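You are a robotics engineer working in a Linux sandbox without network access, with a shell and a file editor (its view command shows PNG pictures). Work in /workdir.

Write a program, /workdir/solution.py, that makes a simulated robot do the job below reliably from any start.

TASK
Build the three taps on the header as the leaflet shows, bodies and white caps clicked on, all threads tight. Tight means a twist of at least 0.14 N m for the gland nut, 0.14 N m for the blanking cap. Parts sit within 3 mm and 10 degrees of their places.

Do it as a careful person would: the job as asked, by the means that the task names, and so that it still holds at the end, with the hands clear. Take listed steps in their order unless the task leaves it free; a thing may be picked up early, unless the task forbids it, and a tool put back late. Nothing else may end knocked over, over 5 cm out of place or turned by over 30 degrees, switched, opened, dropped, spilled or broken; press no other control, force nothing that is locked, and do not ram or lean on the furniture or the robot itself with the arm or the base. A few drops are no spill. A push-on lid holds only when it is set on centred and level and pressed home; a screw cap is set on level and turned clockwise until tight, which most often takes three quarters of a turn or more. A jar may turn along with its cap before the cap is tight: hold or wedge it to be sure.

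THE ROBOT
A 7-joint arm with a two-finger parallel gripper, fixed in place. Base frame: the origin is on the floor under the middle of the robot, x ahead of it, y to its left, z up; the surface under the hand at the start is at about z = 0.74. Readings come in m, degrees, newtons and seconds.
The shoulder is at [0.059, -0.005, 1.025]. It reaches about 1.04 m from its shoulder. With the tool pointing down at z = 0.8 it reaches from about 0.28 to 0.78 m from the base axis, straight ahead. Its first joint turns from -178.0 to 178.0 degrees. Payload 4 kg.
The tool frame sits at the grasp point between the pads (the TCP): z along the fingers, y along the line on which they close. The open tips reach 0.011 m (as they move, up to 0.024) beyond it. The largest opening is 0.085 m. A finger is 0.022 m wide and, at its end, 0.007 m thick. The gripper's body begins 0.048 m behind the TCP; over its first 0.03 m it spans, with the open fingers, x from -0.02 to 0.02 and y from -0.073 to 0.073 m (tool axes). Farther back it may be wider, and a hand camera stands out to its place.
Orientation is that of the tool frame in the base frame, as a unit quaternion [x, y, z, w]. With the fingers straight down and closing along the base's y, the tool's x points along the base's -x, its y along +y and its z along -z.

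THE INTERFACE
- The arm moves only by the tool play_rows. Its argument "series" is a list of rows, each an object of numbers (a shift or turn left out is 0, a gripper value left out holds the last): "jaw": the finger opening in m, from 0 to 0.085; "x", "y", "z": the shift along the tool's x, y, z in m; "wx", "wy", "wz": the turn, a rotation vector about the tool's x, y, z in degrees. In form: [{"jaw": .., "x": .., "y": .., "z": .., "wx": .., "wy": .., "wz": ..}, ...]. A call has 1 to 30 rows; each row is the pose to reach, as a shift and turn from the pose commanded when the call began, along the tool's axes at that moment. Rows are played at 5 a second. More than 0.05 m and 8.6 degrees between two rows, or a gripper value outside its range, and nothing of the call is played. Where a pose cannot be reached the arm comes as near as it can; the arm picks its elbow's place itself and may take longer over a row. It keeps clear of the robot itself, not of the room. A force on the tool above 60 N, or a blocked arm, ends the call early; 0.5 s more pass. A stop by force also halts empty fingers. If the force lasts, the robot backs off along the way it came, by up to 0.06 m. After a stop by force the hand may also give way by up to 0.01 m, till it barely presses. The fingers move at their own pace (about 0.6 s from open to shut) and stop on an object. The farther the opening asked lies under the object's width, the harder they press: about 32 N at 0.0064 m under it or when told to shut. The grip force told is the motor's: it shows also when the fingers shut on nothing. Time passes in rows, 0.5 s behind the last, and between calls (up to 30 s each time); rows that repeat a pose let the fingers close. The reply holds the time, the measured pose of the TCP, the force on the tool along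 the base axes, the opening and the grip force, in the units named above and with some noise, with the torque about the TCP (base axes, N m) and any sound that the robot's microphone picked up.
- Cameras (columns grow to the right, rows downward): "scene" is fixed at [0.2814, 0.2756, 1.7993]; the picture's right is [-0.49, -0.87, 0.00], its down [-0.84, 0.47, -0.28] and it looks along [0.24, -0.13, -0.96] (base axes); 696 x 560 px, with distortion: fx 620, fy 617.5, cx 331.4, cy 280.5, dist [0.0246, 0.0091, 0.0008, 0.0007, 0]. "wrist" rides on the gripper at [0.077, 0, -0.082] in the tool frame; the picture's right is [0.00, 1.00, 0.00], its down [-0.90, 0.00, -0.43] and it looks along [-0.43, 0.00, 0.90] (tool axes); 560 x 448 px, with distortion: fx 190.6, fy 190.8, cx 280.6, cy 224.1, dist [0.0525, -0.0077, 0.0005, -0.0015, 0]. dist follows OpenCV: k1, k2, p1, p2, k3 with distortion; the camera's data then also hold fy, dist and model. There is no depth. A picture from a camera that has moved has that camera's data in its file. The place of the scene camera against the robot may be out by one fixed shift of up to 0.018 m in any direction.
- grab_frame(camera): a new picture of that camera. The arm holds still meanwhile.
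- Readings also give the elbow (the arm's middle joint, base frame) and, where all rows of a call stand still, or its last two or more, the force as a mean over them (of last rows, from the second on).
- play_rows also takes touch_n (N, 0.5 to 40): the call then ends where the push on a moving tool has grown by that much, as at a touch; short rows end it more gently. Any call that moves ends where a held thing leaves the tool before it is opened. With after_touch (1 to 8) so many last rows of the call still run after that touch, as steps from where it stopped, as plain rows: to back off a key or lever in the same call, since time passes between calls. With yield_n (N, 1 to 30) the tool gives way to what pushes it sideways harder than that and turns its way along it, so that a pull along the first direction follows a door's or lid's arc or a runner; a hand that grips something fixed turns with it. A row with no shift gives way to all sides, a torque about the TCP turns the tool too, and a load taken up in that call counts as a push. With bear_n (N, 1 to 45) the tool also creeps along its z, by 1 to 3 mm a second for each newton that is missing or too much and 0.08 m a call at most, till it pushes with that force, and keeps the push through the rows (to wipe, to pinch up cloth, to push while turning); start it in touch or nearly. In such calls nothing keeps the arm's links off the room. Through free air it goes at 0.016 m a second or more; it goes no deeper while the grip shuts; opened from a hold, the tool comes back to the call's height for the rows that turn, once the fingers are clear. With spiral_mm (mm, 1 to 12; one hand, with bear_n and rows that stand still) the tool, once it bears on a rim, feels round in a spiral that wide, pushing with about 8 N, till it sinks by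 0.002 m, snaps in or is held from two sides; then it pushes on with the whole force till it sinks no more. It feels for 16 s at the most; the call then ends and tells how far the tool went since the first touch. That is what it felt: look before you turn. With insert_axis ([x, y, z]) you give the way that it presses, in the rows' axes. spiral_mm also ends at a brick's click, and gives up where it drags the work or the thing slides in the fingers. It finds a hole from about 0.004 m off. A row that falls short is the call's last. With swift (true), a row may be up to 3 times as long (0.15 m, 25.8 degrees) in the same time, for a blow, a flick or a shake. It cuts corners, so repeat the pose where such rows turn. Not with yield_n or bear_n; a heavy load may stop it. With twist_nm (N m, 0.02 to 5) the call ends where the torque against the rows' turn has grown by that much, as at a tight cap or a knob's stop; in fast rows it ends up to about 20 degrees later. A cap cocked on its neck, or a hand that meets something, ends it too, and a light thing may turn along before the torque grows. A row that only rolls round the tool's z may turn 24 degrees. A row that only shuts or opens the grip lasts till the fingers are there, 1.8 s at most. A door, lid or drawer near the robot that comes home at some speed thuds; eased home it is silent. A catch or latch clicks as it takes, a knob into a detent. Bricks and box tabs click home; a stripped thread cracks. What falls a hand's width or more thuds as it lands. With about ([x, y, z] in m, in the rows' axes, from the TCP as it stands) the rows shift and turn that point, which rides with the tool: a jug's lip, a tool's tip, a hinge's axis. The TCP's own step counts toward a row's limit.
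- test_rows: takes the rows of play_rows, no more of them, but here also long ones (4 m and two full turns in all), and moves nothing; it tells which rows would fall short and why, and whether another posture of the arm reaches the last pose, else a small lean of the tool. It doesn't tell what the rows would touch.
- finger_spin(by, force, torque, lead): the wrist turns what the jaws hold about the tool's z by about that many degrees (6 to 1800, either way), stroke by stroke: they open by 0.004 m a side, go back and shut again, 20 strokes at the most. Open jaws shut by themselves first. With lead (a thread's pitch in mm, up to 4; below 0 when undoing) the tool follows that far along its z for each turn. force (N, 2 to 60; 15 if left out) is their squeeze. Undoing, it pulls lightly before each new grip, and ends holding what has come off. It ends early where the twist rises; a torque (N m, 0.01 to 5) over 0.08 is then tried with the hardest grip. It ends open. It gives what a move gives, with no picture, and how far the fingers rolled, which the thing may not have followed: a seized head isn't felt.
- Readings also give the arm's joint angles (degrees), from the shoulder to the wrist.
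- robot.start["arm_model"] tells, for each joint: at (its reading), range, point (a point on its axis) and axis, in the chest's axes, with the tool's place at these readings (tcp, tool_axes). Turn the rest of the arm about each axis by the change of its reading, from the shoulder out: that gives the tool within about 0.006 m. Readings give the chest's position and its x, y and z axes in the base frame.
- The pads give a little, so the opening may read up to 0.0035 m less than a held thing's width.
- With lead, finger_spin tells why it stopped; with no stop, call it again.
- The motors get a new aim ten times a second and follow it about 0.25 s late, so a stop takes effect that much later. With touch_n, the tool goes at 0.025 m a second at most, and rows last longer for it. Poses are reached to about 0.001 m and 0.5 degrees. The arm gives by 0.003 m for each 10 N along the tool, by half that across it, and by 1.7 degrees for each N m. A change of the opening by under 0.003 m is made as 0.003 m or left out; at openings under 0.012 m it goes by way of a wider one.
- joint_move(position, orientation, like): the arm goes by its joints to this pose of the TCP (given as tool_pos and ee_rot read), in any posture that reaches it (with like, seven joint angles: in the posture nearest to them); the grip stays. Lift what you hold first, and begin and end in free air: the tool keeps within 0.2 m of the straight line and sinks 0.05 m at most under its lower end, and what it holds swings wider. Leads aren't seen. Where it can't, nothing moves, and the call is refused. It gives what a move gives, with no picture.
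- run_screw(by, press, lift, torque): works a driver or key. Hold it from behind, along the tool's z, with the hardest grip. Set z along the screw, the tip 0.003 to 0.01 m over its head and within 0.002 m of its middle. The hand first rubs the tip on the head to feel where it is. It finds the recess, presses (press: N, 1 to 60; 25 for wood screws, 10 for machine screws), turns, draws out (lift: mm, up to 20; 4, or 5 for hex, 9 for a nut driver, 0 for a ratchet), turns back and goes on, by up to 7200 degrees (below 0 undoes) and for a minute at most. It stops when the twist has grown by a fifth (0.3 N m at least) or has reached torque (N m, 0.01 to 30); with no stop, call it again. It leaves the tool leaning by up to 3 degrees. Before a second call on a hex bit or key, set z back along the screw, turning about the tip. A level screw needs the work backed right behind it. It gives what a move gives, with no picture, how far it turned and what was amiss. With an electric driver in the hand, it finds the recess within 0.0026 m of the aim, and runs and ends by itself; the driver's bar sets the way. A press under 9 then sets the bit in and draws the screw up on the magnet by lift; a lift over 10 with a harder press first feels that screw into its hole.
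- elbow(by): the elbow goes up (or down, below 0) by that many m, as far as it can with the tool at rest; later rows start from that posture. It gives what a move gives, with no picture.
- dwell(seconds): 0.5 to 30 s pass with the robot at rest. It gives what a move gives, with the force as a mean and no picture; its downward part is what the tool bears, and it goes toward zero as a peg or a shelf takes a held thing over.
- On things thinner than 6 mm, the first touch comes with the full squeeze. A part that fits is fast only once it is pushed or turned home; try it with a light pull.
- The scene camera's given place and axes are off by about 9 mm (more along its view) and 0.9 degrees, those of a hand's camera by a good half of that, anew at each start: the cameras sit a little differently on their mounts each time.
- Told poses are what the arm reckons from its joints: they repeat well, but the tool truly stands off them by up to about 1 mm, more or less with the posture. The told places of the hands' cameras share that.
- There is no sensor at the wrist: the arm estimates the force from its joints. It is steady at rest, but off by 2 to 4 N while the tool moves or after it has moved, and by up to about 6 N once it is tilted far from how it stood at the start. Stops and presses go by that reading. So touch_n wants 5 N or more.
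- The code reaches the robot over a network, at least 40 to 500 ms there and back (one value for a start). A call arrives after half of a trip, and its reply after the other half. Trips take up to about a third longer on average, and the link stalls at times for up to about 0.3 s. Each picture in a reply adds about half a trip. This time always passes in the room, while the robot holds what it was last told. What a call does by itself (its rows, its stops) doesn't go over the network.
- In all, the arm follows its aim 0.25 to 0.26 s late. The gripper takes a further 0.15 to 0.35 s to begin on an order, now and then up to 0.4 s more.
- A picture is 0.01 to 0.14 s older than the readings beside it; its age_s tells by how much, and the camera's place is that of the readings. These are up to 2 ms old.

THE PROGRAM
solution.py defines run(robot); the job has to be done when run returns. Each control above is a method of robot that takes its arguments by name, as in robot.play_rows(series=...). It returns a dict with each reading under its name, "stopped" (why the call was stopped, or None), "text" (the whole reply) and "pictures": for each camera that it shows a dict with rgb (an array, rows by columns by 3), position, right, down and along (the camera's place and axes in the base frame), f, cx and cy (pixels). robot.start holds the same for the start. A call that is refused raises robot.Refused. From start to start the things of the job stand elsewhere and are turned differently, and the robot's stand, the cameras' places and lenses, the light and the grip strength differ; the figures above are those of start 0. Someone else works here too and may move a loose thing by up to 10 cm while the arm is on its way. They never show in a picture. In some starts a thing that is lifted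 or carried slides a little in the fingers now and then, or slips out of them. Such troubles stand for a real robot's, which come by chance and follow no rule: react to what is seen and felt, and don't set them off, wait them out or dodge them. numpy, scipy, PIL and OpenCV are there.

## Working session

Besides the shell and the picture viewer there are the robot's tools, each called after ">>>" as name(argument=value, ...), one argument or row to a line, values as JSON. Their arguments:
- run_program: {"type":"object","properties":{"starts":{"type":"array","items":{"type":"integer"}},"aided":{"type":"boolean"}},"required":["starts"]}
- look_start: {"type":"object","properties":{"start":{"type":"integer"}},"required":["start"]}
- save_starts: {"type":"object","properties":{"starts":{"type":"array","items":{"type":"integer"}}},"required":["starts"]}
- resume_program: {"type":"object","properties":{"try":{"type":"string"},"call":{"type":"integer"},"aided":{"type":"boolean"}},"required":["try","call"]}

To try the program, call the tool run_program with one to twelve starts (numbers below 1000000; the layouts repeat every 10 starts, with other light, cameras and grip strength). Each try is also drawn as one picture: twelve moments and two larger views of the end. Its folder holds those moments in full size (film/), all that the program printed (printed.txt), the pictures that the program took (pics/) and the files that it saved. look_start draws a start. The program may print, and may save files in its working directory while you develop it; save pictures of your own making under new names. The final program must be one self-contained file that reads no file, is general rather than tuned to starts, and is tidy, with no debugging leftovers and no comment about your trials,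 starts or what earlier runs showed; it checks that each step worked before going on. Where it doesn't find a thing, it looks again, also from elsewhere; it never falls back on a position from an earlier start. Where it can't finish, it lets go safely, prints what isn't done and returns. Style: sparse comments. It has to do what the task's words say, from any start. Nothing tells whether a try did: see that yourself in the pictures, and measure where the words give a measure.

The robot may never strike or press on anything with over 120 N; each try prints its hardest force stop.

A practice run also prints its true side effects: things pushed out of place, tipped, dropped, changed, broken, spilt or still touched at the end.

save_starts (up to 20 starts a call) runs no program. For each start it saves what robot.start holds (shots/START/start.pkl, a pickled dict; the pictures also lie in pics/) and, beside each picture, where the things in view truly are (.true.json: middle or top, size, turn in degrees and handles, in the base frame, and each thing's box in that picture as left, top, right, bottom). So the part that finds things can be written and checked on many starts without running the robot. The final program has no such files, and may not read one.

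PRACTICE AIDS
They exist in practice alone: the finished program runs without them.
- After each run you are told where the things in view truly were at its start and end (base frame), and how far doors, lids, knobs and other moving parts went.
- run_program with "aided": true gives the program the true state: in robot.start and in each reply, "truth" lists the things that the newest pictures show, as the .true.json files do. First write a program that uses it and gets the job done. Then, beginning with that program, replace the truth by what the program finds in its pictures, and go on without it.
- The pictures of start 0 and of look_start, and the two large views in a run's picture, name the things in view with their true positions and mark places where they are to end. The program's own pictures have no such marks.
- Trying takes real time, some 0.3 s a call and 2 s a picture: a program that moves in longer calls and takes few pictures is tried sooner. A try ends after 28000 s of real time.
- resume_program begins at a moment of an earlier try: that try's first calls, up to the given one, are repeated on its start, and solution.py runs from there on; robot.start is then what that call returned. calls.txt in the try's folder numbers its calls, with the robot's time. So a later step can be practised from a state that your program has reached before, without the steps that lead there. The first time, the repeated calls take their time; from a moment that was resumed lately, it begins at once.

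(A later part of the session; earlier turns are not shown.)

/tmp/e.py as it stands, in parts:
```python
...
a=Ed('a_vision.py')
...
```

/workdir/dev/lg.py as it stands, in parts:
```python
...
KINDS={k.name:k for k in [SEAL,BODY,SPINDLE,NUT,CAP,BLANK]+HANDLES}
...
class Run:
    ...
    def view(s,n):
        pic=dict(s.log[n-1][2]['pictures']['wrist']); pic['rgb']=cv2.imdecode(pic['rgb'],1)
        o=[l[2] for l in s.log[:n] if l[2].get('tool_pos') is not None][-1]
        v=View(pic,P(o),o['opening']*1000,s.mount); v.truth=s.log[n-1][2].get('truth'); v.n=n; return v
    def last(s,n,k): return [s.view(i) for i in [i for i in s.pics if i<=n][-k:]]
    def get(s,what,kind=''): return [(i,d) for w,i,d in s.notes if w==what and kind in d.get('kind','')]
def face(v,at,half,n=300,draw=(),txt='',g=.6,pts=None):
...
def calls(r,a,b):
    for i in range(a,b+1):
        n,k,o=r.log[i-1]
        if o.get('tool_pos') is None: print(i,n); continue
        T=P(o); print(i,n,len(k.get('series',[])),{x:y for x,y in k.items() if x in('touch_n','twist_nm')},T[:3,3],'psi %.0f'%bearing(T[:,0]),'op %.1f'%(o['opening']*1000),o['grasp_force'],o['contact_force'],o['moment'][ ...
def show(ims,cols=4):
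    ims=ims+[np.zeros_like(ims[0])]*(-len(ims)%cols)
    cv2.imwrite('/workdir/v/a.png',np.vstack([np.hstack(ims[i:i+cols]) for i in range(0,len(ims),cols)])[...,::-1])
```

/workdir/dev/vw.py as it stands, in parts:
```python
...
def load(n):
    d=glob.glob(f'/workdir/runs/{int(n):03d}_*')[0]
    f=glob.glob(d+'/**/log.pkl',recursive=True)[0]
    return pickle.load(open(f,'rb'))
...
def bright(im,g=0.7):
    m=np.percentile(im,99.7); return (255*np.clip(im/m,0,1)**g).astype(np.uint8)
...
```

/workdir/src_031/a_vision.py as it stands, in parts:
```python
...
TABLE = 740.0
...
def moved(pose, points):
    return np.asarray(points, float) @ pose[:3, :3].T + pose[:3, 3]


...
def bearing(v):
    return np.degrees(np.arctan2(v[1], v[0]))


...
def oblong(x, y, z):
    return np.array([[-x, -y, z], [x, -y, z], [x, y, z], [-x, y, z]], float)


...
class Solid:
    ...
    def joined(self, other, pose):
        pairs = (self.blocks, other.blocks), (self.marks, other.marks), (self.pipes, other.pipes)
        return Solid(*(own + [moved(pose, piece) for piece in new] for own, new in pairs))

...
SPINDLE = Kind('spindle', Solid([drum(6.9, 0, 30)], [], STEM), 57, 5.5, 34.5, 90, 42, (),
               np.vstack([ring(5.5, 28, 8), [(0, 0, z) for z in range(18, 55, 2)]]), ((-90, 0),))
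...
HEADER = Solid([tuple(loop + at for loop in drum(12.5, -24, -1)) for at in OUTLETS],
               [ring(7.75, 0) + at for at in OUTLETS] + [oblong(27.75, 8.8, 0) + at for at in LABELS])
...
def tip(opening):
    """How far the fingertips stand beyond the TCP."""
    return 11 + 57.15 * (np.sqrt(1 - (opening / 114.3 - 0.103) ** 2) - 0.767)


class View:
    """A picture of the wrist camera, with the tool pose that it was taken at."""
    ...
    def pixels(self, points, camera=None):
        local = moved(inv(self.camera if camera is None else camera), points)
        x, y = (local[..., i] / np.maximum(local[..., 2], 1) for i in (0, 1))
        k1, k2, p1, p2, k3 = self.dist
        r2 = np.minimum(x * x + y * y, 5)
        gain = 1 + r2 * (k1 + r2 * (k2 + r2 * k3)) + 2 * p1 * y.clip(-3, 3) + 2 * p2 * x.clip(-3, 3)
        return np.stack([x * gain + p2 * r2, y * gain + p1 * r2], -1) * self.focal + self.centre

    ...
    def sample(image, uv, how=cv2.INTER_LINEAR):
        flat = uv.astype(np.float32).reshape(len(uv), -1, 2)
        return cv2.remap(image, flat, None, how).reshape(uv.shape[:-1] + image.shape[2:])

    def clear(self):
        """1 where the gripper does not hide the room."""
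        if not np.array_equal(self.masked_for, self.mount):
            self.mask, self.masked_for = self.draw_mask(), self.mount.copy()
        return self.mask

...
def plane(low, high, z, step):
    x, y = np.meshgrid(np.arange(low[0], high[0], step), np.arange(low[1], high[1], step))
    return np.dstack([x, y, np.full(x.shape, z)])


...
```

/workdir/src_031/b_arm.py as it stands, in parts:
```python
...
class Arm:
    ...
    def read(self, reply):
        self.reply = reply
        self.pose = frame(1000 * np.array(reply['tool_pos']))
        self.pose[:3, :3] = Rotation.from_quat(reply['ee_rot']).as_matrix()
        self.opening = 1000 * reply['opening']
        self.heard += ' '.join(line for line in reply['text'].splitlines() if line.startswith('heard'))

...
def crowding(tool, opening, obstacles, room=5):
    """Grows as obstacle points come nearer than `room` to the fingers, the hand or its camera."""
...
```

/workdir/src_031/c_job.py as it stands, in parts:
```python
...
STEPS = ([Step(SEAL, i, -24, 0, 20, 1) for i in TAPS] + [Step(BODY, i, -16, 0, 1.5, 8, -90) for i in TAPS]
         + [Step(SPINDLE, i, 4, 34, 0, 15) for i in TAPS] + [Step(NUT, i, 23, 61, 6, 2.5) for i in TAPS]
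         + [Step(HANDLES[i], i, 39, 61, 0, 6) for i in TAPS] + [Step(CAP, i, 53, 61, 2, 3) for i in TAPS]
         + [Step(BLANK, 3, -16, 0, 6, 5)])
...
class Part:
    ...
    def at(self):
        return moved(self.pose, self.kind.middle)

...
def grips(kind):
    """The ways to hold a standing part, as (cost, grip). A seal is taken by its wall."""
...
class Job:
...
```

View /workdir/runs/031_start60/film.png

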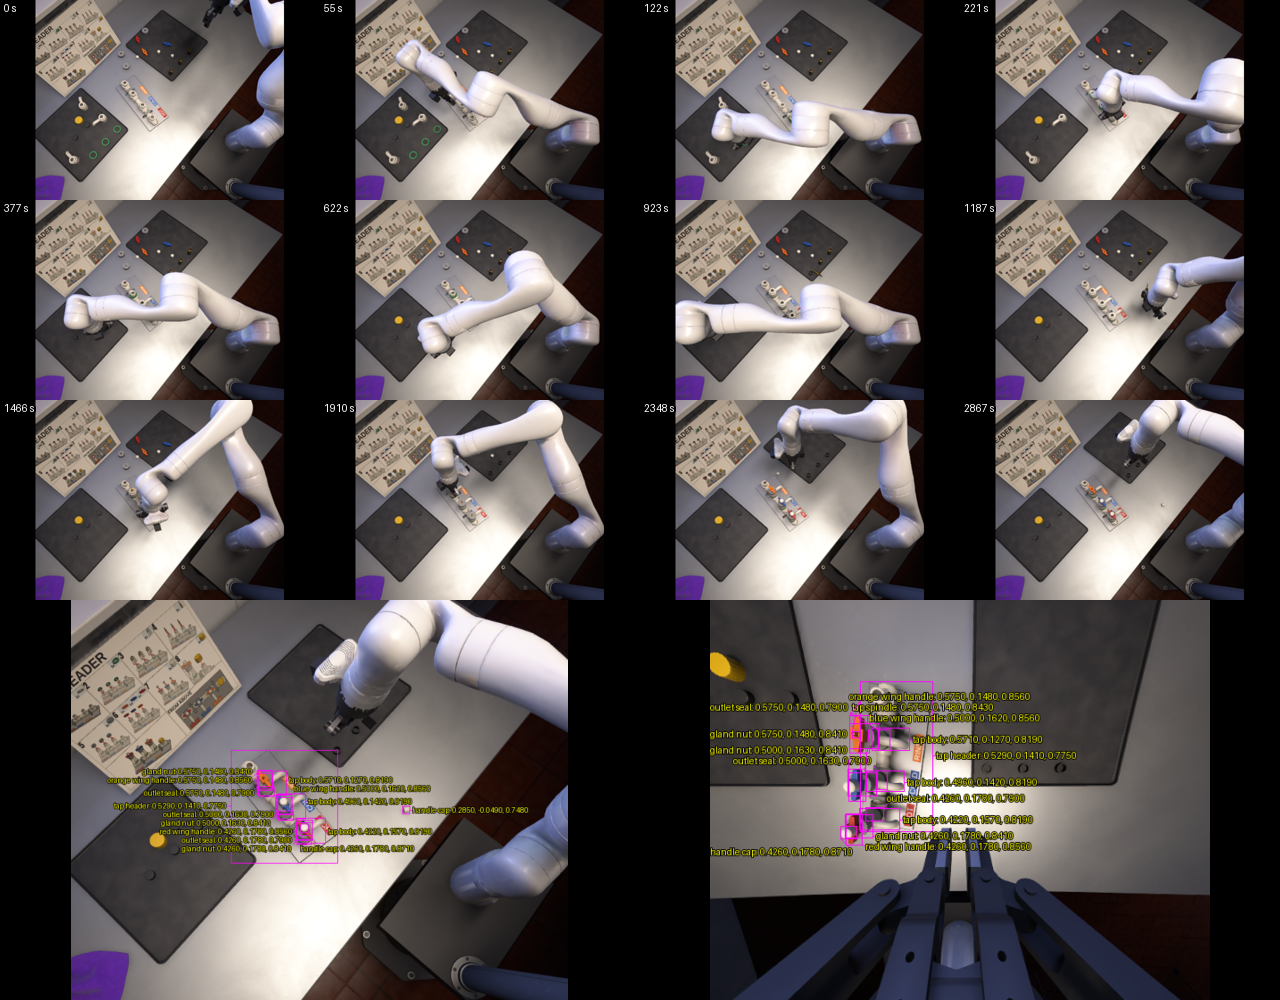

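```bash
cd /workdir/dev; cat > g5.py <<'E'
from lg import *
import c_job
old=c_job.clutter
def clutter2(view, at, half, but=None):
    points = plane(at - half, at + half, TABLE + 13, 1)
    uv = view.pixels(points)
    free = view.clear().copy()
    for block in but.kind.solid.blocks + but.kind.solid.pipes if but else []:
        corners = view.pixels(moved(but.pose, np.vstack(block)))
        cv2.fillConvexPoly(free, cv2.convexHull(np.int32(corners.round())), 0)
    free = cv2.erode(view.sample(free, uv), np.ones((7, 7))) > 0.99
    shade = cv2.GaussianBlur(np.log(view.sample(view.rgb, uv).mean(2) + 10), (0, 0), 1)
    fine = shade - cv2.GaussianBlur(shade, (0, 0), 1.5)
    sharp = np.minimum(*(cv2.dilate(sign * fine, np.ones((3, 3))) for sign in (1, -1))) * free
    labels = cv2.connectedComponents(np.uint8(sharp > TH))[1]
    large = np.bincount(labels.ravel(), sharp.ravel()) > LG
    return points[large[labels] & (labels > 0)][::3]
TH,LG=0.015,0.5
def fake(r,i,done):
    job=Job.__new__(Job); arm=job.arm=Arm.__new__(Arm); v=r.view(i)
    o=r.log[0][2]; arm.shoulder=1000*np.add(o['chest position'],(.06,0,0)); arm.aim=arm.pose=v.tool; arm.mount=r.mount
    job.header=r.header; job.built=job.planned=BUILT[done]; job.loose=[]; job.missed=[]; job.doubted=[]; job.done=STEPS[:done]; job.grip=None
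    return job,v
BUILT=[HEADER]
for s in STEPS: BUILT.append(BUILT[-1].joined(s.kind.solid,s.place))
if __name__=='__main__':
  ims=[]
  for run in (19,31):
    for dd in sorted(glob.glob(f'/workdir/runs/{run:03d}_*')):
      r=Run(run,dd.split('start')[1])
      for i,d in r.get('plan'):
        k=KINDS[d['kind']]
        if d['pose'][2,2]<.999: continue
        part=Part(k,d['pose'],1)
        if len(d['obstacles'])==0 or norm(d['obstacles'][:,:2]-part.at[:2],axis=1).min()>k.width/2+14: continue
        v=r.view(i); res=[]
        for f in (old,clutter2):
            e=f(v,part.at,60,part)
            c=[(cost+crowding(part.pose@inv(g.pose),g.wide,e,3),g) for cost,g in grips(k) if abs(g.pose[2,2])>.999]
            c.sort(key=lambda a:a[0]); T=part.pose@inv(c[0][1].pose)
            other=[a for a,g in c if abs((part.pose@inv(g.pose))[:,1]@T[:,1])<.7]
            res.append((c[0][0],bearing(T[:,0])%180,other[0],e,T,c[0][1]))
        if max(res[0][0],res[1][0])>1:
            print(dd[-11:],i,k.name,*[f'| {a:.1f} psi {b:.0f} other {c:.1f}' for a,b,c,*_ in res])
            _,_,_,e,T,g=res[1]
            im=face(v,part.at,45,240,pts=np.vstack([e]+[moved(T,[(x,s*y,tip(g.width)) for x in range(-11,12) for y in (g.wide/2,g.wide/2+7)]) for s in (1,-1)]),txt=dd[-2:]+f' {res[1][0]:.1f}')
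            ims.append(im)
  show(ims[:30],6)
E
python g5.py
```

```text
019_start31 533 white cap | 4.2 psi 90 other 6.7 | 1.8 psi 90 other 5.0
019_start40 536 white cap | 4.8 psi 90 other 5.9 | 2.2 psi 90 other 4.7
019_start42 492 orange handle | 4.6 psi 12 other 9.4 | 2.8 psi 12 other 7.7
019_start42 564 white cap | 2.0 psi 90 other 6.9 | 1.0 psi 90 other 4.9
019_start43 391 gland nut | 1.7 psi 90 other 4.4 | 0.0 psi 90 other 1.5
019_start49 315 gland nut | 2.3 psi 90 other 3.8 | 0.0 psi 90 other 0.1
031_start50 527 white cap | 6.0 psi 90 other 6.2 | 2.0 psi 90 other 4.7
031_start51 499 white cap | 3.8 psi 90 other 6.6 | 2.0 psi 90 other 5.0
031_start52 724 orange handle | 4.5 psi 12 other 9.2 | 2.4 psi 12 other 7.4
031_start52 789 white cap | 2.0 psi 90 other 6.8 | 1.0 psi 90 other 4.6
031_start59 401 gland nut | 2.4 psi 90 other 3.8 | 0.0 psi 180 other 0.0
031_start59 511 red handle | 1.0 psi 140 other 8.9 | 0.1 psi 140 other 7.0
031_start60 928 white cap | 5.4 psi 180 other 5.9 | 2.2 psi 90 other 4.7
031_start61 515 white cap | 4.1 psi 90 other 6.8 | 2.0 psi 90 other 5.1
```

View /workdir/v/a.png

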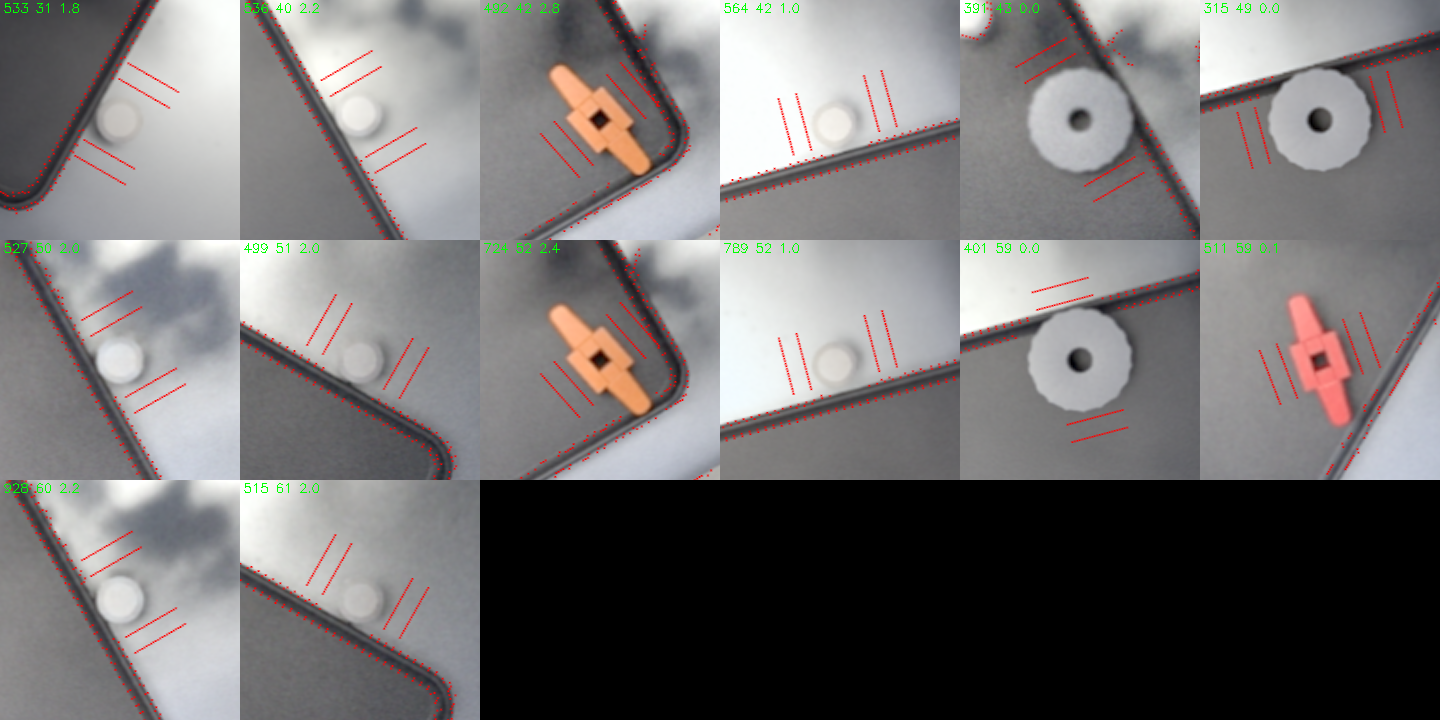

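```bash
cd /workdir/dev; python - <<'E'
s=open('g5.py').read()
s=s.replace("""    return points[large[labels] & (labels > 0)][::3]
""","""    edges = np.uint8(large[labels] & (labels > 0))
    rims = cv2.HoughLinesP(edges, 1, np.pi / 360, 40, minLineLength=60, maxLineGap=40)
    for ends in [] if rims is None else rims.reshape(-1, 2, 2):
        cv2.line(edges, *ends, 1)
    return points[edges > 0][::2]
""").replace("g.wide,e,3)","g.wide,e,3 if f is old else 4)")
open('g5.py','w').write(s)
E
python g5.py
```

```text
019_start31 533 white cap | 4.2 psi 90 other 6.7 | 2.0 psi 90 other 8.1
019_start40 536 white cap | 4.8 psi 90 other 5.9 | 2.6 psi 90 other 7.1
019_start42 492 orange handle | 4.6 psi 12 other 9.4 | 3.7 psi 12 other 9.6
019_start42 564 white cap | 2.0 psi 90 other 6.9 | 1.3 psi 90 other 7.1
019_start43 391 gland nut | 1.7 psi 90 other 4.4 | 0.0 psi 90 other 6.5
019_start47 441 white cap | 0.0 psi 180 other 2.9 | 1.1 psi 10 other 2.6
019_start47 516 blanking cap | 0.0 psi 100 other 0.1 | 1.2 psi 110 other 1.8
019_start49 315 gland nut | 2.3 psi 90 other 3.8 | 0.4 psi 90 other 8.2
031_start50 527 white cap | 6.0 psi 90 other 6.2 | 2.3 psi 90 other 8.2
031_start51 499 white cap | 3.8 psi 90 other 6.6 | 2.0 psi 90 other 8.1
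031_start52 724 orange handle | 4.5 psi 12 other 9.2 | 3.4 psi 12 other 10.4
031_start52 789 white cap | 2.0 psi 90 other 6.8 | 1.3 psi 90 other 7.3
031_start59 401 gland nut | 2.4 psi 90 other 3.8 | 0.4 psi 90 other 7.0
031_start59 511 red handle | 1.0 psi 140 other 8.9 | 0.9 psi 140 other 9.7
031_start60 928 white cap | 5.4 psi 180 other 5.9 | 2.5 psi 90 other 8.2
031_start61 515 white cap | 4.1 psi 90 other 6.8 | 2.0 psi 90 other 8.2
031_start61 565 blanking cap | 0.0 psi 0 other 0.4 | 1.3 psi 0 other 1.6
```

View /workdir/v/a.png

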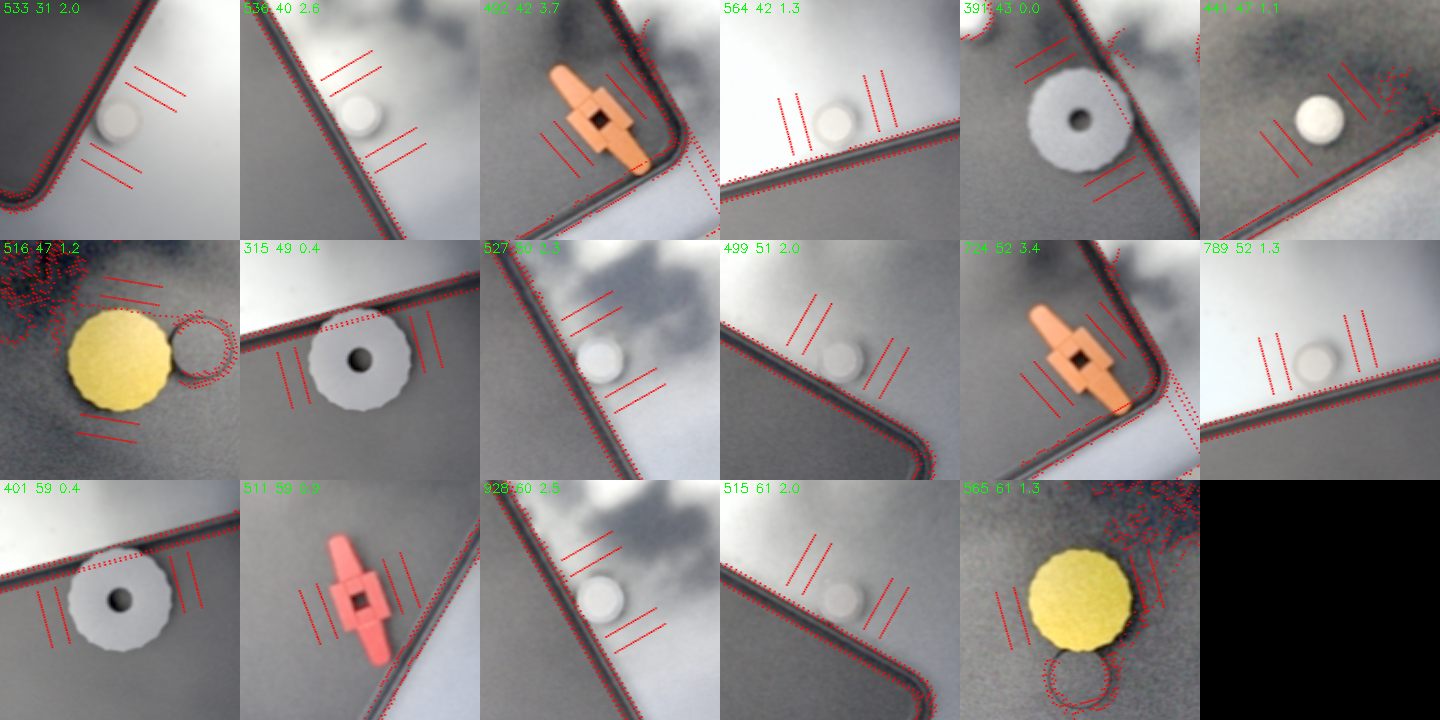

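```bash
cd /workdir/dev; sed -i 's/mean(2) + 10), (0, 0), 1)/mean(2) + 8 * view.grain), (0, 0), 1)/; s/print(dd\[-11:\],i,k.name,/print(dd[-11:],i,k.name,round(v.grain,1),/' g5.py; python g5.py; ./st 031 52 'spindle on the HOT' 62 200 | grep -v 'header\|stock'; ./st 031 60 'spindle on the HOT' 60 200 | grep -v 'header\|stock'
```

```text
019_start31 533 white cap 0.7 | 4.2 psi 90 other 6.7 | 2.0 psi 90 other 8.1
019_start40 536 white cap 0.6 | 4.8 psi 90 other 5.9 | 2.9 psi 90 other 8.3
019_start42 492 orange handle 1.3 | 4.6 psi 12 other 9.4 | 3.7 psi 12 other 10.2
019_start42 564 white cap 1.4 | 2.0 psi 90 other 6.9 | 1.3 psi 90 other 7.5
019_start43 391 gland nut 1.6 | 1.7 psi 90 other 4.4 | 0.0 psi 90 other 7.2
019_start49 315 gland nut 0.9 | 2.3 psi 90 other 3.8 | 0.4 psi 90 other 8.2
031_start50 527 white cap 0.9 | 6.0 psi 90 other 6.2 | 2.3 psi 90 other 8.2
031_start51 499 white cap 1.4 | 3.8 psi 90 other 6.6 | 2.0 psi 90 other 8.1
031_start52 724 orange handle 0.9 | 4.5 psi 12 other 9.2 | 3.6 psi 12 other 10.5
031_start52 789 white cap 1.1 | 2.0 psi 90 other 6.8 | 1.2 psi 90 other 6.3
031_start59 401 gland nut 1.0 | 2.4 psi 90 other 3.8 | 0.4 psi 90 other 7.1
031_start59 511 red handle 0.8 | 1.0 psi 140 other 8.9 | 0.9 psi 140 other 9.6
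031_start60 928 white cap 0.8 | 5.4 psi 180 other 5.9 | 2.5 psi 90 other 8.2
031_start61 515 white cap 1.8 | 4.1 psi 90 other 6.8 | 2.0 psi 90 other 7.8
  step =========== spindle on the HOT outlet t=428 #229
  sight #231 0.52[ 519.6 -309.4  743.5] 0.52[ 519.6 -309.4  743.5] 0.52[ 519.6 -309.4  743.5]
  plan cost 0.1 psi -90 lean -0 w 5.5 crowd 0.0
  pick #237 0.50 [ 519.6 -309.3  743.5    0.    -0.    -0. ] TRUE[ 520. -310.  772.] y-90.0 t0
  gripped t=444 #240 p=[ 519.9 -309.1  802.1] psi=-90 F=[1.1 1.7 1.8] Mz=0.03 op=5.6 gf=36.9 
    # 242 STOP stopped in row 4: the held thing left the tool; the commanded pose is now the measured one
spindle on the HOT outlet: stopped in row 4: the held thing left the tool; the commanded pose is now the measured one
  trouble t=448 #242 p=[ 519.4 -309.   911.6] psi=-90 F=[0.1 0.6 0.2] Mz=-0.08 op=0.0 gf=31.6 
  suspects #274 1 0.27 [ 495.5 -251.5  751.6] t81
  examined #284  0.50 [ 495.3 -252.   752.9] t85 TRUE[ 520. -230.  772.] y-90.0 t0 TRUE[ 496. -253.  754.] y-125.0 t85
  plan cost 9.7 psi 63 lean 2 w 57 crowd 1.2
  gripped t=567 #287 p=[ 496.2 -253.3  771.8] psi=63 F=[-0.5  0.6  0.3] Mz=-0.01 op=50.4 gf=0.0 
spindle on the HOT outlet: the fingers missed the spindle
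  trouble t=567 #287 p=[ 496.2 -253.3  771.8] psi=63 F=[-0.5  0.6  0.3] Mz=-0.01 op=50.4 gf=0.0 
  suspects #319 1 0.46 [ 546.1 -293.8  748.7] t98
  examined #329  0.48 [ 545.9 -293.8  750.9] t92 TRUE[ 546. -294.  751.] y-87.0 t90
  plan cost 7.2 psi 4 lean 12 w 13.8 crowd 0.0
  gripped t=680 #332 p=[ 563.7 -292.4  771.4] psi=4 F=[1.6 0.5 2.1] Mz=-0.05 op=14.0 gf=27.3 
  set down t=694 #338 p=[ 409.  -156.8  768.2] psi=60 F=[1.7 0.7 2.3] Mz=-0.08 op=14.0 gf=27.2  room=80.00
  examined #351  0.60 [ 399.5 -172.6  746.8] t89 TRUE[ 400. -173.  747.] y-30.0 t90
  plan cost 8.4 psi 81 lean 51 w 13.8 crowd 0.0
spindle on the HOT outlet: something is in the way of the fingers
  trouble t=728 #354 p=[ 395.4 -169.1  767.2] psi=82 F=[ 0.4 -0.9 -0.4] Mz=0.06 op=24.0 gf=0.0 
  suspects #386 1 0.53 [ 400.  -172.4  746.4] t99
  examined #396  0.59 [ 399.5 -172.7  746.3] t89 TRUE[ 400. -173.  747.] y-30.0 t90
  plan cost 12.3 psi -107 lean -32 w 13.8 crowd 0.0
spindle on the HOT outlet: something is in the way of the fingers
  trouble t=847 #399 p=[ 395.3 -165.4  769.9] psi=-107 F=[ 0.6 -0.5  0.8] Mz=0.14 op=24.0 gf=0.2 
  suspects #419 1 0.21 [ 420.  -150.8  772. ] t0 | 0.62 [ 399.7 -173.6  747.3] t91 | 0.19 [ 509.1 -401.8  753.4] t87
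  examined #429  0.60 [ 399.3 -172.9  746.6] t90 TRUE[ 400. -173.  747.] y-30.0 t90
  plan cost 27.6 psi -111 lean -34 w 13.8 crowd 0.0
  gripped t=933 #432 p=[ 397.7 -166.5  769.2] psi=-111 F=[ 0.7  0.5 -0.1] Mz=0.03 op=14.0 gf=27.2 
  set down t=951 #437 p=[419.5  16.  764.5] psi=-90 F=[3.  0.8 2.4] Mz=-0.47 op=14.0 gf=27.0  room=80.00
  examined #450  0.69 [419.4  -6.8 768.3] t0 TRUE[420.  -7. 768.] y58.0 t0
  inspect #452 0.00 gap -1.6 turn 0.0 tilt 0 
spindle on the HOT outlet: it is not on the outlet
  suspects #472 0 
  sight #474 0.56[420.   -6.2 743.5] 0.56[420.   -6.2 743.5] 0.56[420.   -6.2 743.5]
  plan cost 0.1 psi 0 lean 0 w 5.5 crowd 0.0
  pick #480 0.59 [419.6  -6.8 739.5  -0.   -0.    0. ] TRUE[420.  -7. 768.] y58.0 t0
  gripped t=1043 #486 p=[419.8  -6.5 797.8] psi=-40 F=[0.8 1.3 1.8] Mz=-0.03 op=5.6 gf=37.0 
  stands #489 psi -90 dH [-0.1 -0.1] 0.58 mid [589.5  78.  887.1] TRUE[590.  78. 888.] y-1.0 t0
  touch t=1055 #491 p=[589.9  77.9 871.8] psi=-90 F=[1.3 1.4 2. ] Mz=-0.02 op=5.6 gf=36.5  short=0.00 off [ 0.6 -0.6]
  inspect #495 0.21 gap -0.1 turn -0.0 tilt 0 TRUE[590.  78. 843.] y-1.0 t0
  step =========== spindle on the COLD outlet t=1060 #495
  sight #497 0.39[ 519.5 -229.   743.5] 0.39[ 519.5 -229.   743.5] 0.39[ 519.5 -229.   743.5]
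  plan cost 0.1 psi -90 lean 0 w 5.5 crowd 0.0
  pick #503 0.37 [ 519.6 -229.3  743.5   -0.    -0.     0. ] TRUE[ 520. -230.  772.] y-90.0 t0
  gripped t=1079 #506 p=[ 519.4 -229.3  801.9] psi=-90 F=[1.9 0.6 1.6] Mz=-0.06 op=5.6 gf=37.2 
  step =========== spindle on the HOT outlet t=760 #331
  sight #333 0.40[518.8 -80.9 739.6] 0.40[518.8 -80.9 739.6] 0.38[519.  -80.9 739.6]
  plan cost 0.1 psi 0 lean -0 w 5.5 crowd 0.0
  pick #339 0.46 [519.7 -79.7 743.6   0.    0.    0. ] TRUE[520. -80. 772.] y-90.0 t0
  gripped t=778 #342 p=[519.5 -79.6 802.4] psi=0 F=[-0.2  0.8  0.1] Mz=0.09 op=5.8 gf=26.9 
    # 344 STOP stopped in row 5: the held thing left the tool; the commanded pose is now the measured one
spindle on the HOT outlet: stopped in row 5: the held thing left the tool; the commanded pose is now the measured one
  trouble t=782 #344 p=[518.7 -77.  914.9] psi=0 F=[ 1.7  0.3 -0.1] Mz=-0.06 op=0.0 gf=23.3 
  suspects #376 1 0.33 [482.9 -99.5 752.4] t78
  examined #386  0.49 [486.  -99.7 754.5] t82 TRUE[ 487. -100.  754.] y87.0 t82
  plan cost 10.6 psi 89 lean -1 w 57 crowd 3.8
spindle on the HOT outlet: something is in the way of the fingers
  trouble t=904 #389 p=[488.9 -99.7 776.1] psi=89 F=[0.  1.8 3.1] Mz=0.01 op=68.0 gf=0.7 
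  suspects #421 1 0.34 [482.8 -99.8 751.8] t76
  examined #431  0.50 [485.9 -99.6 754.2] t82 TRUE[ 487. -100.  754.] y87.0 t82
  plan cost 10.0 psi -93 lean -13 w 57 crowd 3.4
spindle on the HOT outlet: something is in the way of the fingers
  trouble t=1031 #434 p=[ 488.5 -103.1  774.6] psi=-93 F=[-1.6  2.7  0.5] Mz=0.12 op=67.3 gf=0.1 
  suspects #466 1 0.33 [483.  -99.3 751.7] t75
  examined #476  0.50 [485.9 -99.8 754.1] t82 TRUE[ 487. -100.  754.] y87.0 t82
  plan cost 11.0 psi 87 lean 15 w 57 crowd 3.1
  gripped t=1155 #479 p=[ 488.7 -105.5  770.8] psi=86 F=[1.2 0.1 0.1] Mz=-0.07 op=57.2 gf=17.6 
  set down t=1171 #484 p=[405.3 -62.7 763.8] psi=-150 F=[0.  1.9 0.6] Mz=-0.02 op=57.2 gf=16.9  room=80.00
  examined #497  0.58 [399.9 -65.8 746.6] t90 TRUE[400. -66. 747.] y-150.0 t90
  plan cost 6.9 psi -68 lean -34 w 13.8 crowd 0.0
  gripped t=1207 #500 p=[401.8 -59.7 768.1] psi=-68 F=[1.  1.3 2.5] Mz=0.16 op=14.0 gf=19.3 
  set down t=1221 #505 p=[ 390.  -159.3  765.1] psi=60 F=[ 0.8  0.  -0.4] Mz=0.13 op=14.0 gf=19.9  room=76.03
  examined #518  0.71 [ 400.4 -141.   768.2] t0 TRUE[ 400. -141.  768.] y-24.0 t0
  inspect #520 0.00 gap -0.7 turn -0.0 tilt 0 
spindle on the HOT outlet: it is not on the outlet
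  suspects #540 0 
  sight #542 0.52[ 399.3 -139.3  743.6] 0.52[ 399.3 -139.3  743.6] 0.52[ 399.3 -139.3  743.6]
  plan cost 0.0 psi -0 lean -0 w 5.5 crowd 0.0
  pick #548 0.62 [ 400.2 -140.6  739.6    0.     0.    -0. ] TRUE[ 400. -141.  768.] y-24.0 t0
  gripped t=1310 #551 p=[ 399.8 -141.   798.5] psi=0 F=[-1.1  0.8  0.3] Mz=0.0 op=5.8 gf=27.0 
  hold score=0.75
  stands #554 psi -11 dH [0.4 0.1] 0.61 mid [425.8 177.5 887. ] TRUE[426. 177. 888.] y-10.0 t1
  touch t=1323 #556 p=[425.  177.6 872.7] psi=-11 F=[-1.5  0.9  0.6] Mz=-0.12 op=5.8 gf=27.1  short=0.20 off [-0.2  0. ]
  inspect #560 0.35 gap 0.9 turn -0.0 tilt 0 TRUE[426. 178. 843.] y-10.0 t0
  step =========== spindle on the COLD outlet t=1328 #560
  sight #562 0.40[ 519.3 -238.7  743.6] 0.40[ 519.3 -238.7  743.6] 0.38[ 519.3 -238.9  743.6]
  plan cost 0.1 psi -90 lean 0 w 5.5 crowd 0.0
  pick #568 0.48 [ 519.8 -238.7  743.6   -0.     0.    -0. ] TRUE[ 520. -239.  772.] y-90.0 t0
  gripped t=1346 #571 p=[ 519.7 -238.5  802.1] psi=-90 F=[-0.8  1.1 -0.2] Mz=0.06 op=5.8 gf=26.7 
  hold score=0.45
  stands #574 psi -11 dH [ 0.  -0.1] 0.59 mid [499.6 162.1 888.7] TRUE[500. 162. 889.] y-11.0 t0
  touch t=1361 #576 p=[499.6 162.6 872.3] psi=-11 F=[-0.9  1.4 -0.9] Mz=0.03 op=5.8 gf=26.9  short=0.20 off [-0.3  0. ]
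  inspect #580 0.31 gap 1.1 turn 0.0 tilt 0 TRUE[500. 163. 843.] y-11.0 t0
  step =========== spindle on the RINSE outlet t=1366 #580
```

```bash
cd /workdir/dev; cat > g6.py <<'E'
from lg import *
ims=[]
for st,L in ((52,(287,354,399,432)),(60,(389,434,479))):
    r=Run(31,st)
    for n in L:
        i,d=[(i,d) for i,d in r.get('plan') if i<n][-1]
        print('target',d['tool'][:3,3],'tips z',moved(d['tool'],oblong(11,d['wide']/2+7,tip(d['wide'])))[:,2])
        calls(r,i+1,n); print([r.log[j][2]['joint angles'] for j in range(i,n)]); print(r.log[n-1][2]['stopped'],'|',r.log[n-2][2]['stopped'])
        if n in(287,389,434,479):
            T=d['tool'];w=d['wide']
            F=np.vstack([moved(T,[(x,s*y,tip(w)) for x in range(-11,12) for y in (w/2,w/2+7)]) for s in (1,-1)])
            vs=r.last(i,5)
            for v in vs[:2]: ims.append(face(v,moved(d['pose'],SPINDLE.middle),55,330,[(SPINDLE.solid,d['pose'])],pts=F))
show(ims,4)
E
python g6.py
```

```text
target [ 496.4 -253.7  772.1] tips z [758.2 759.1 751.8 750.9]
285 play_rows 21 {} [ 496.8 -253.9  839.9] psi 63 op 67.2 0.0 [0.0, 1.0, 0.5] -0.04 
286 play_rows 23 {'touch_n': 6} [ 496.1 -253.3  771.6] psi 63 op 67.2 0.1 [-0.5, 0.6, 0.3] 0.0 
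287 play_rows 2 {} [ 496.2 -253.3  771.8] psi 63 op 50.4 0.0 [-0.4, 0.6, 0.3] -0.01 
[[-32.9, 42.3, -2.4, 84.7, -0.4, 58.3, 94.6], [-33.0, 48.4, -2.6, 87.5, 0.0, 49.5, 94.5], [-33.0, 48.3, -2.6, 87.5, 0.0, 49.5, 94.5]]
None | None
target [ 396.1 -169.   763.1] tips z [735.7 752.7 763.3 746.3]
352 play_rows 21 {} [ 396.4 -168.7  840.5] psi 81 op 24.0 0.1 [1.6, 0.6, -0.1] 0.01 
353 play_rows 26 {'touch_n': 6} [ 396.1 -169.2  767.2] psi 81 op 24.0 0.1 [0.1, -1.2, 0.0] 0.01 stopped in row 26: the force on the tool
354 play_rows 2 {'touch_n': 6} [ 395.4 -169.1  767.2] psi 82 op 24.0 0.0 [0.4, -0.9, -0.4] 0.06 stopped in row 2: the force on the tool 
[[-104.6, 72.0, -66.2, 114.9, 12.9, 38.1, 113.2], [-102.6, 80.0, -59.4, 113.3, 18.2, 33.6, 116.8], [-102.9, 80.0, -59.5, 113.6, 18.5, 33.2, 117.0]]
stopped in row 2: the force on the tool changed by as much as was asked; the commanded pose now lies on the row's line, as far along as the tool got | stopped in row 26: the force on the tool changed by as much as was asked; the commanded pose now lies on the row's line, as far along as the tool got
target [ 395.5 -165.4  765.3] tips z [759.1 747.4 734.3 745.9]
397 play_rows 12 {} [ 395.  -165.3  839.6] psi -107 op 24.0 0.0 [1.2, -0.5, -0.2] 0.08 
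398 play_rows 25 {'touch_n': 6} [ 395.4 -165.5  769.9] psi -107 op 24.0 0.1 [0.6, 0.0, 1.5] -0.04 stopped in row 25: the force on the tool
399 play_rows 2 {'touch_n': 6} [ 395.3 -165.4  769.9] psi -107 op 24.0 0.2 [0.6, -0.5, 0.8] 0.14 stopped in row 2: the force on the tool 
[[-38.7, 34.5, 26.4, 130.7, -74.8, 56.9, 13.4], [-41.4, 46.7, 22.9, 131.3, -86.7, 56.0, 28.3], [-41.2, 46.6, 22.9, 131.2, -86.4, 55.8, 27.9]]
stopped in row 2: the force on the tool changed by as much as was asked; the commanded pose now lies on the row's line, as far along as the tool got | stopped in row 25: the force on the tool changed by as much as was asked; the commanded pose now lies on the row's line, as far along as the tool got
target [ 397.2 -167.1  766.4] tips z [757.8 745.5 736.7 749. ]
430 play_rows 24 {} [ 397.6 -166.7  840.1] psi -111 op 24.0 0.1 [0.6, 1.7, 1.4] -0.1 
431 play_rows 25 {'touch_n': 6} [ 396.9 -167.7  769.1] psi -111 op 24.0 0.0 [0.7, 0.4, 0.8] 0.03 stopped in row 25: the force on the tool
432 play_rows 2 {} [ 397.7 -166.5  769.2] psi -111 op 14.0 27.2 [0.7, 0.6, -0.2] 0.03 
[[-49.8, 33.2, 8.3, 124.3, -60.5, 49.1, -6.9], [-52.6, 44.4, 4.8, 125.1, -71.2, 42.8, 7.8], [-52.4, 44.4, 4.7, 125.2, -71.3, 42.7, 7.8]]
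None | stopped in row 25: the force on the tool changed by as much as was asked; the commanded pose now lies on the row's line, as far along as the tool got
target [487.8 -99.5 768.1] tips z [756.7 756.4 745.5 745.8]
387 play_rows 10 {} [488.1 -99.7 839.9] psi 89 op 67.3 0.1 [0.8, 1.9, 0.0] 0.07 
388 play_rows 24 {'touch_n': 6} [487.6 -99.6 776.8] psi 89 op 67.7 0.7 [-0.8, 1.8, 2.1] 0.16 stopped in row 24: the force on the tool
389 play_rows 3 {'touch_n': 6} [488.9 -99.7 776.1] psi 89 op 68.0 0.7 [0.0, 1.8, 3.1] 0.01 stopped in row 3: the force on the tool 
[[-39.3, 46.2, -46.4, 95.3, 36.6, 63.6, 68.8], [-37.6, 51.6, -42.7, 98.8, 42.2, 55.2, 64.4], [-37.5, 52.0, -42.7, 98.2, 42.0, 55.7, 65.2]]
stopped in row 3: the force on the tool changed by as much as was asked; the commanded pose now lies on the row's line, as far along as the tool got | stopped in row 24: the force on the tool changed by as much as was asked; the commanded pose now lies on the row's line, as far along as the tool got
target [ 487.7 -102.7  767.4] tips z [747.7 742.7 754.  759. ]
432 play_rows 19 {} [ 487.8 -102.8  839.6] psi -93 op 67.0 0.0 [-0.8, 1.1, -0.5] -0.09 
433 play_rows 25 {'touch_n': 6} [ 488.4 -102.2  774.8] psi -93 op 67.3 0.5 [-1.3, 2.4, 0.2] 0.04 stopped in row 25: the force on the tool
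434 play_rows 3 {'touch_n': 6} [ 488.5 -103.1  774.6] psi -93 op 67.3 0.1 [-1.6, 2.7, 0.5] 0.12 stopped in row 3: the force on the tool 
[[-23.2, 39.9, -4.5, 92.3, -8.0, 60.2, -67.7], [-23.4, 46.0, -4.3, 95.3, -9.1, 50.7, -65.5], [-23.2, 46.1, -4.1, 95.1, -9.0, 50.9, -65.6]]
stopped in row 3: the force on the tool changed by as much as was asked; the commanded pose now lies on the row's line, as far along as the tool got | stopped in row 25: the force on the tool changed by as much as was asked; the commanded pose now lies on the row's line, as far along as the tool got
target [ 488.  -105.   769.8] tips z [756.2 762.  750.6 744.8]
477 play_rows 10 {} [ 487.4 -104.6  839.8] psi 87 op 67.7 0.1 [-0.3, 0.2, -0.4] 0.02 
478 play_rows 24 {'touch_n': 6} [ 488.  -104.8  769.7] psi 87 op 67.7 0.1 [0.2, 1.2, -1.2] 0.06 
479 play_rows 2 {} [ 488.7 -105.5  770.8] psi 86 op 57.2 17.6 [1.7, -0.4, 0.9] -0.07 
[[-51.6, 53.3, -54.3, 90.6, 29.1, 66.2, 80.3], [-50.1, 59.8, -50.7, 92.9, 34.3, 58.7, 78.6], [-50.1, 59.6, -50.7, 92.8, 34.3, 58.7, 78.4]]
None | None
```

View /workdir/v/a.png

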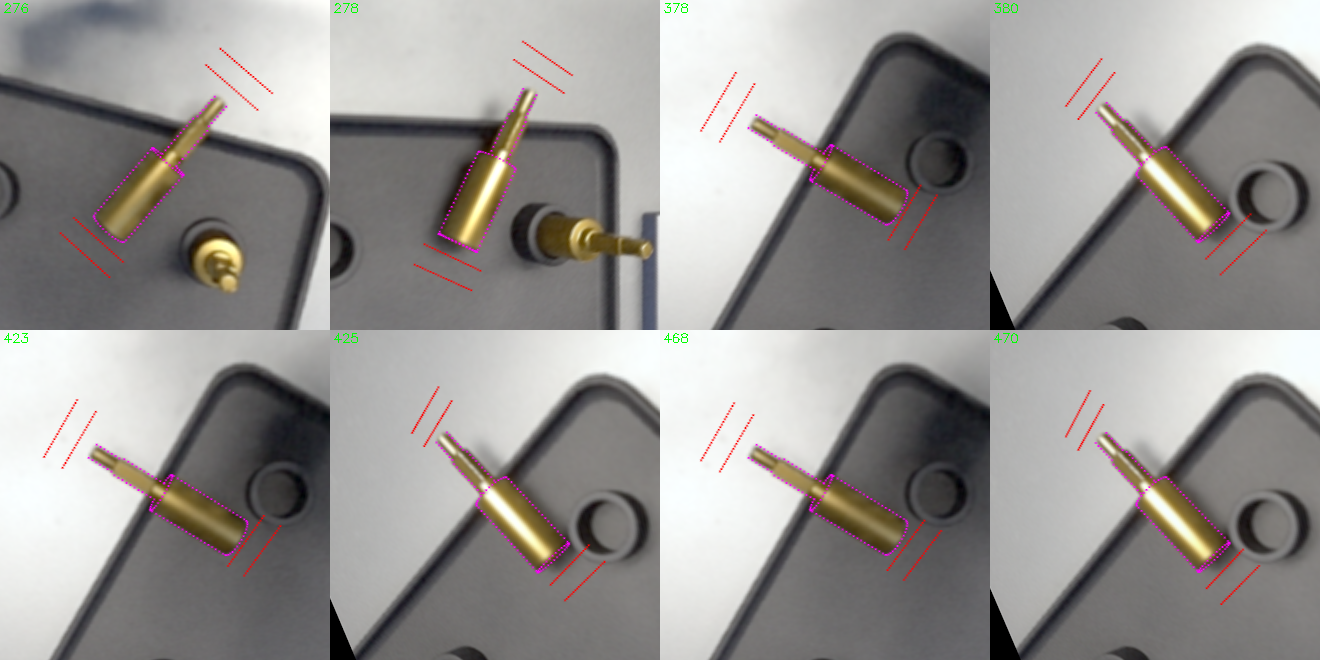

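```bash
cd /workdir/dev; cat > g7.py <<'E'
from lg import *
import json
ims=[]
for st in range(10):
    s=pickle.load(open(f'/workdir/shots/{st}/start.pkl','rb')); p=s['pictures']['scene']
    C=np.eye(4); C[:3,0]=p['right'];C[:3,1]=p['down'];C[:3,2]=p['along'];C[:3,3]=1000*np.array(p['position'])
    v=View(p,C,0,np.eye(4))
    pts=plane((0,-900),(1100,900),TABLE,4)
    im=bright(np.clip(v.sample(v.rgb,v.pixels(pts)),0,255),.6).copy()
    for x in (200,300,830): cv2.line(im,(x//4,0),(x//4,450),(255,0,0))
    for y in (-660,740): cv2.line(im,(0,(y+900)//4),(275,(y+900)//4),(0,255,0))
    ims.append(im)
show(ims,5)
E
python g7.py
```

```text
(no output)
```

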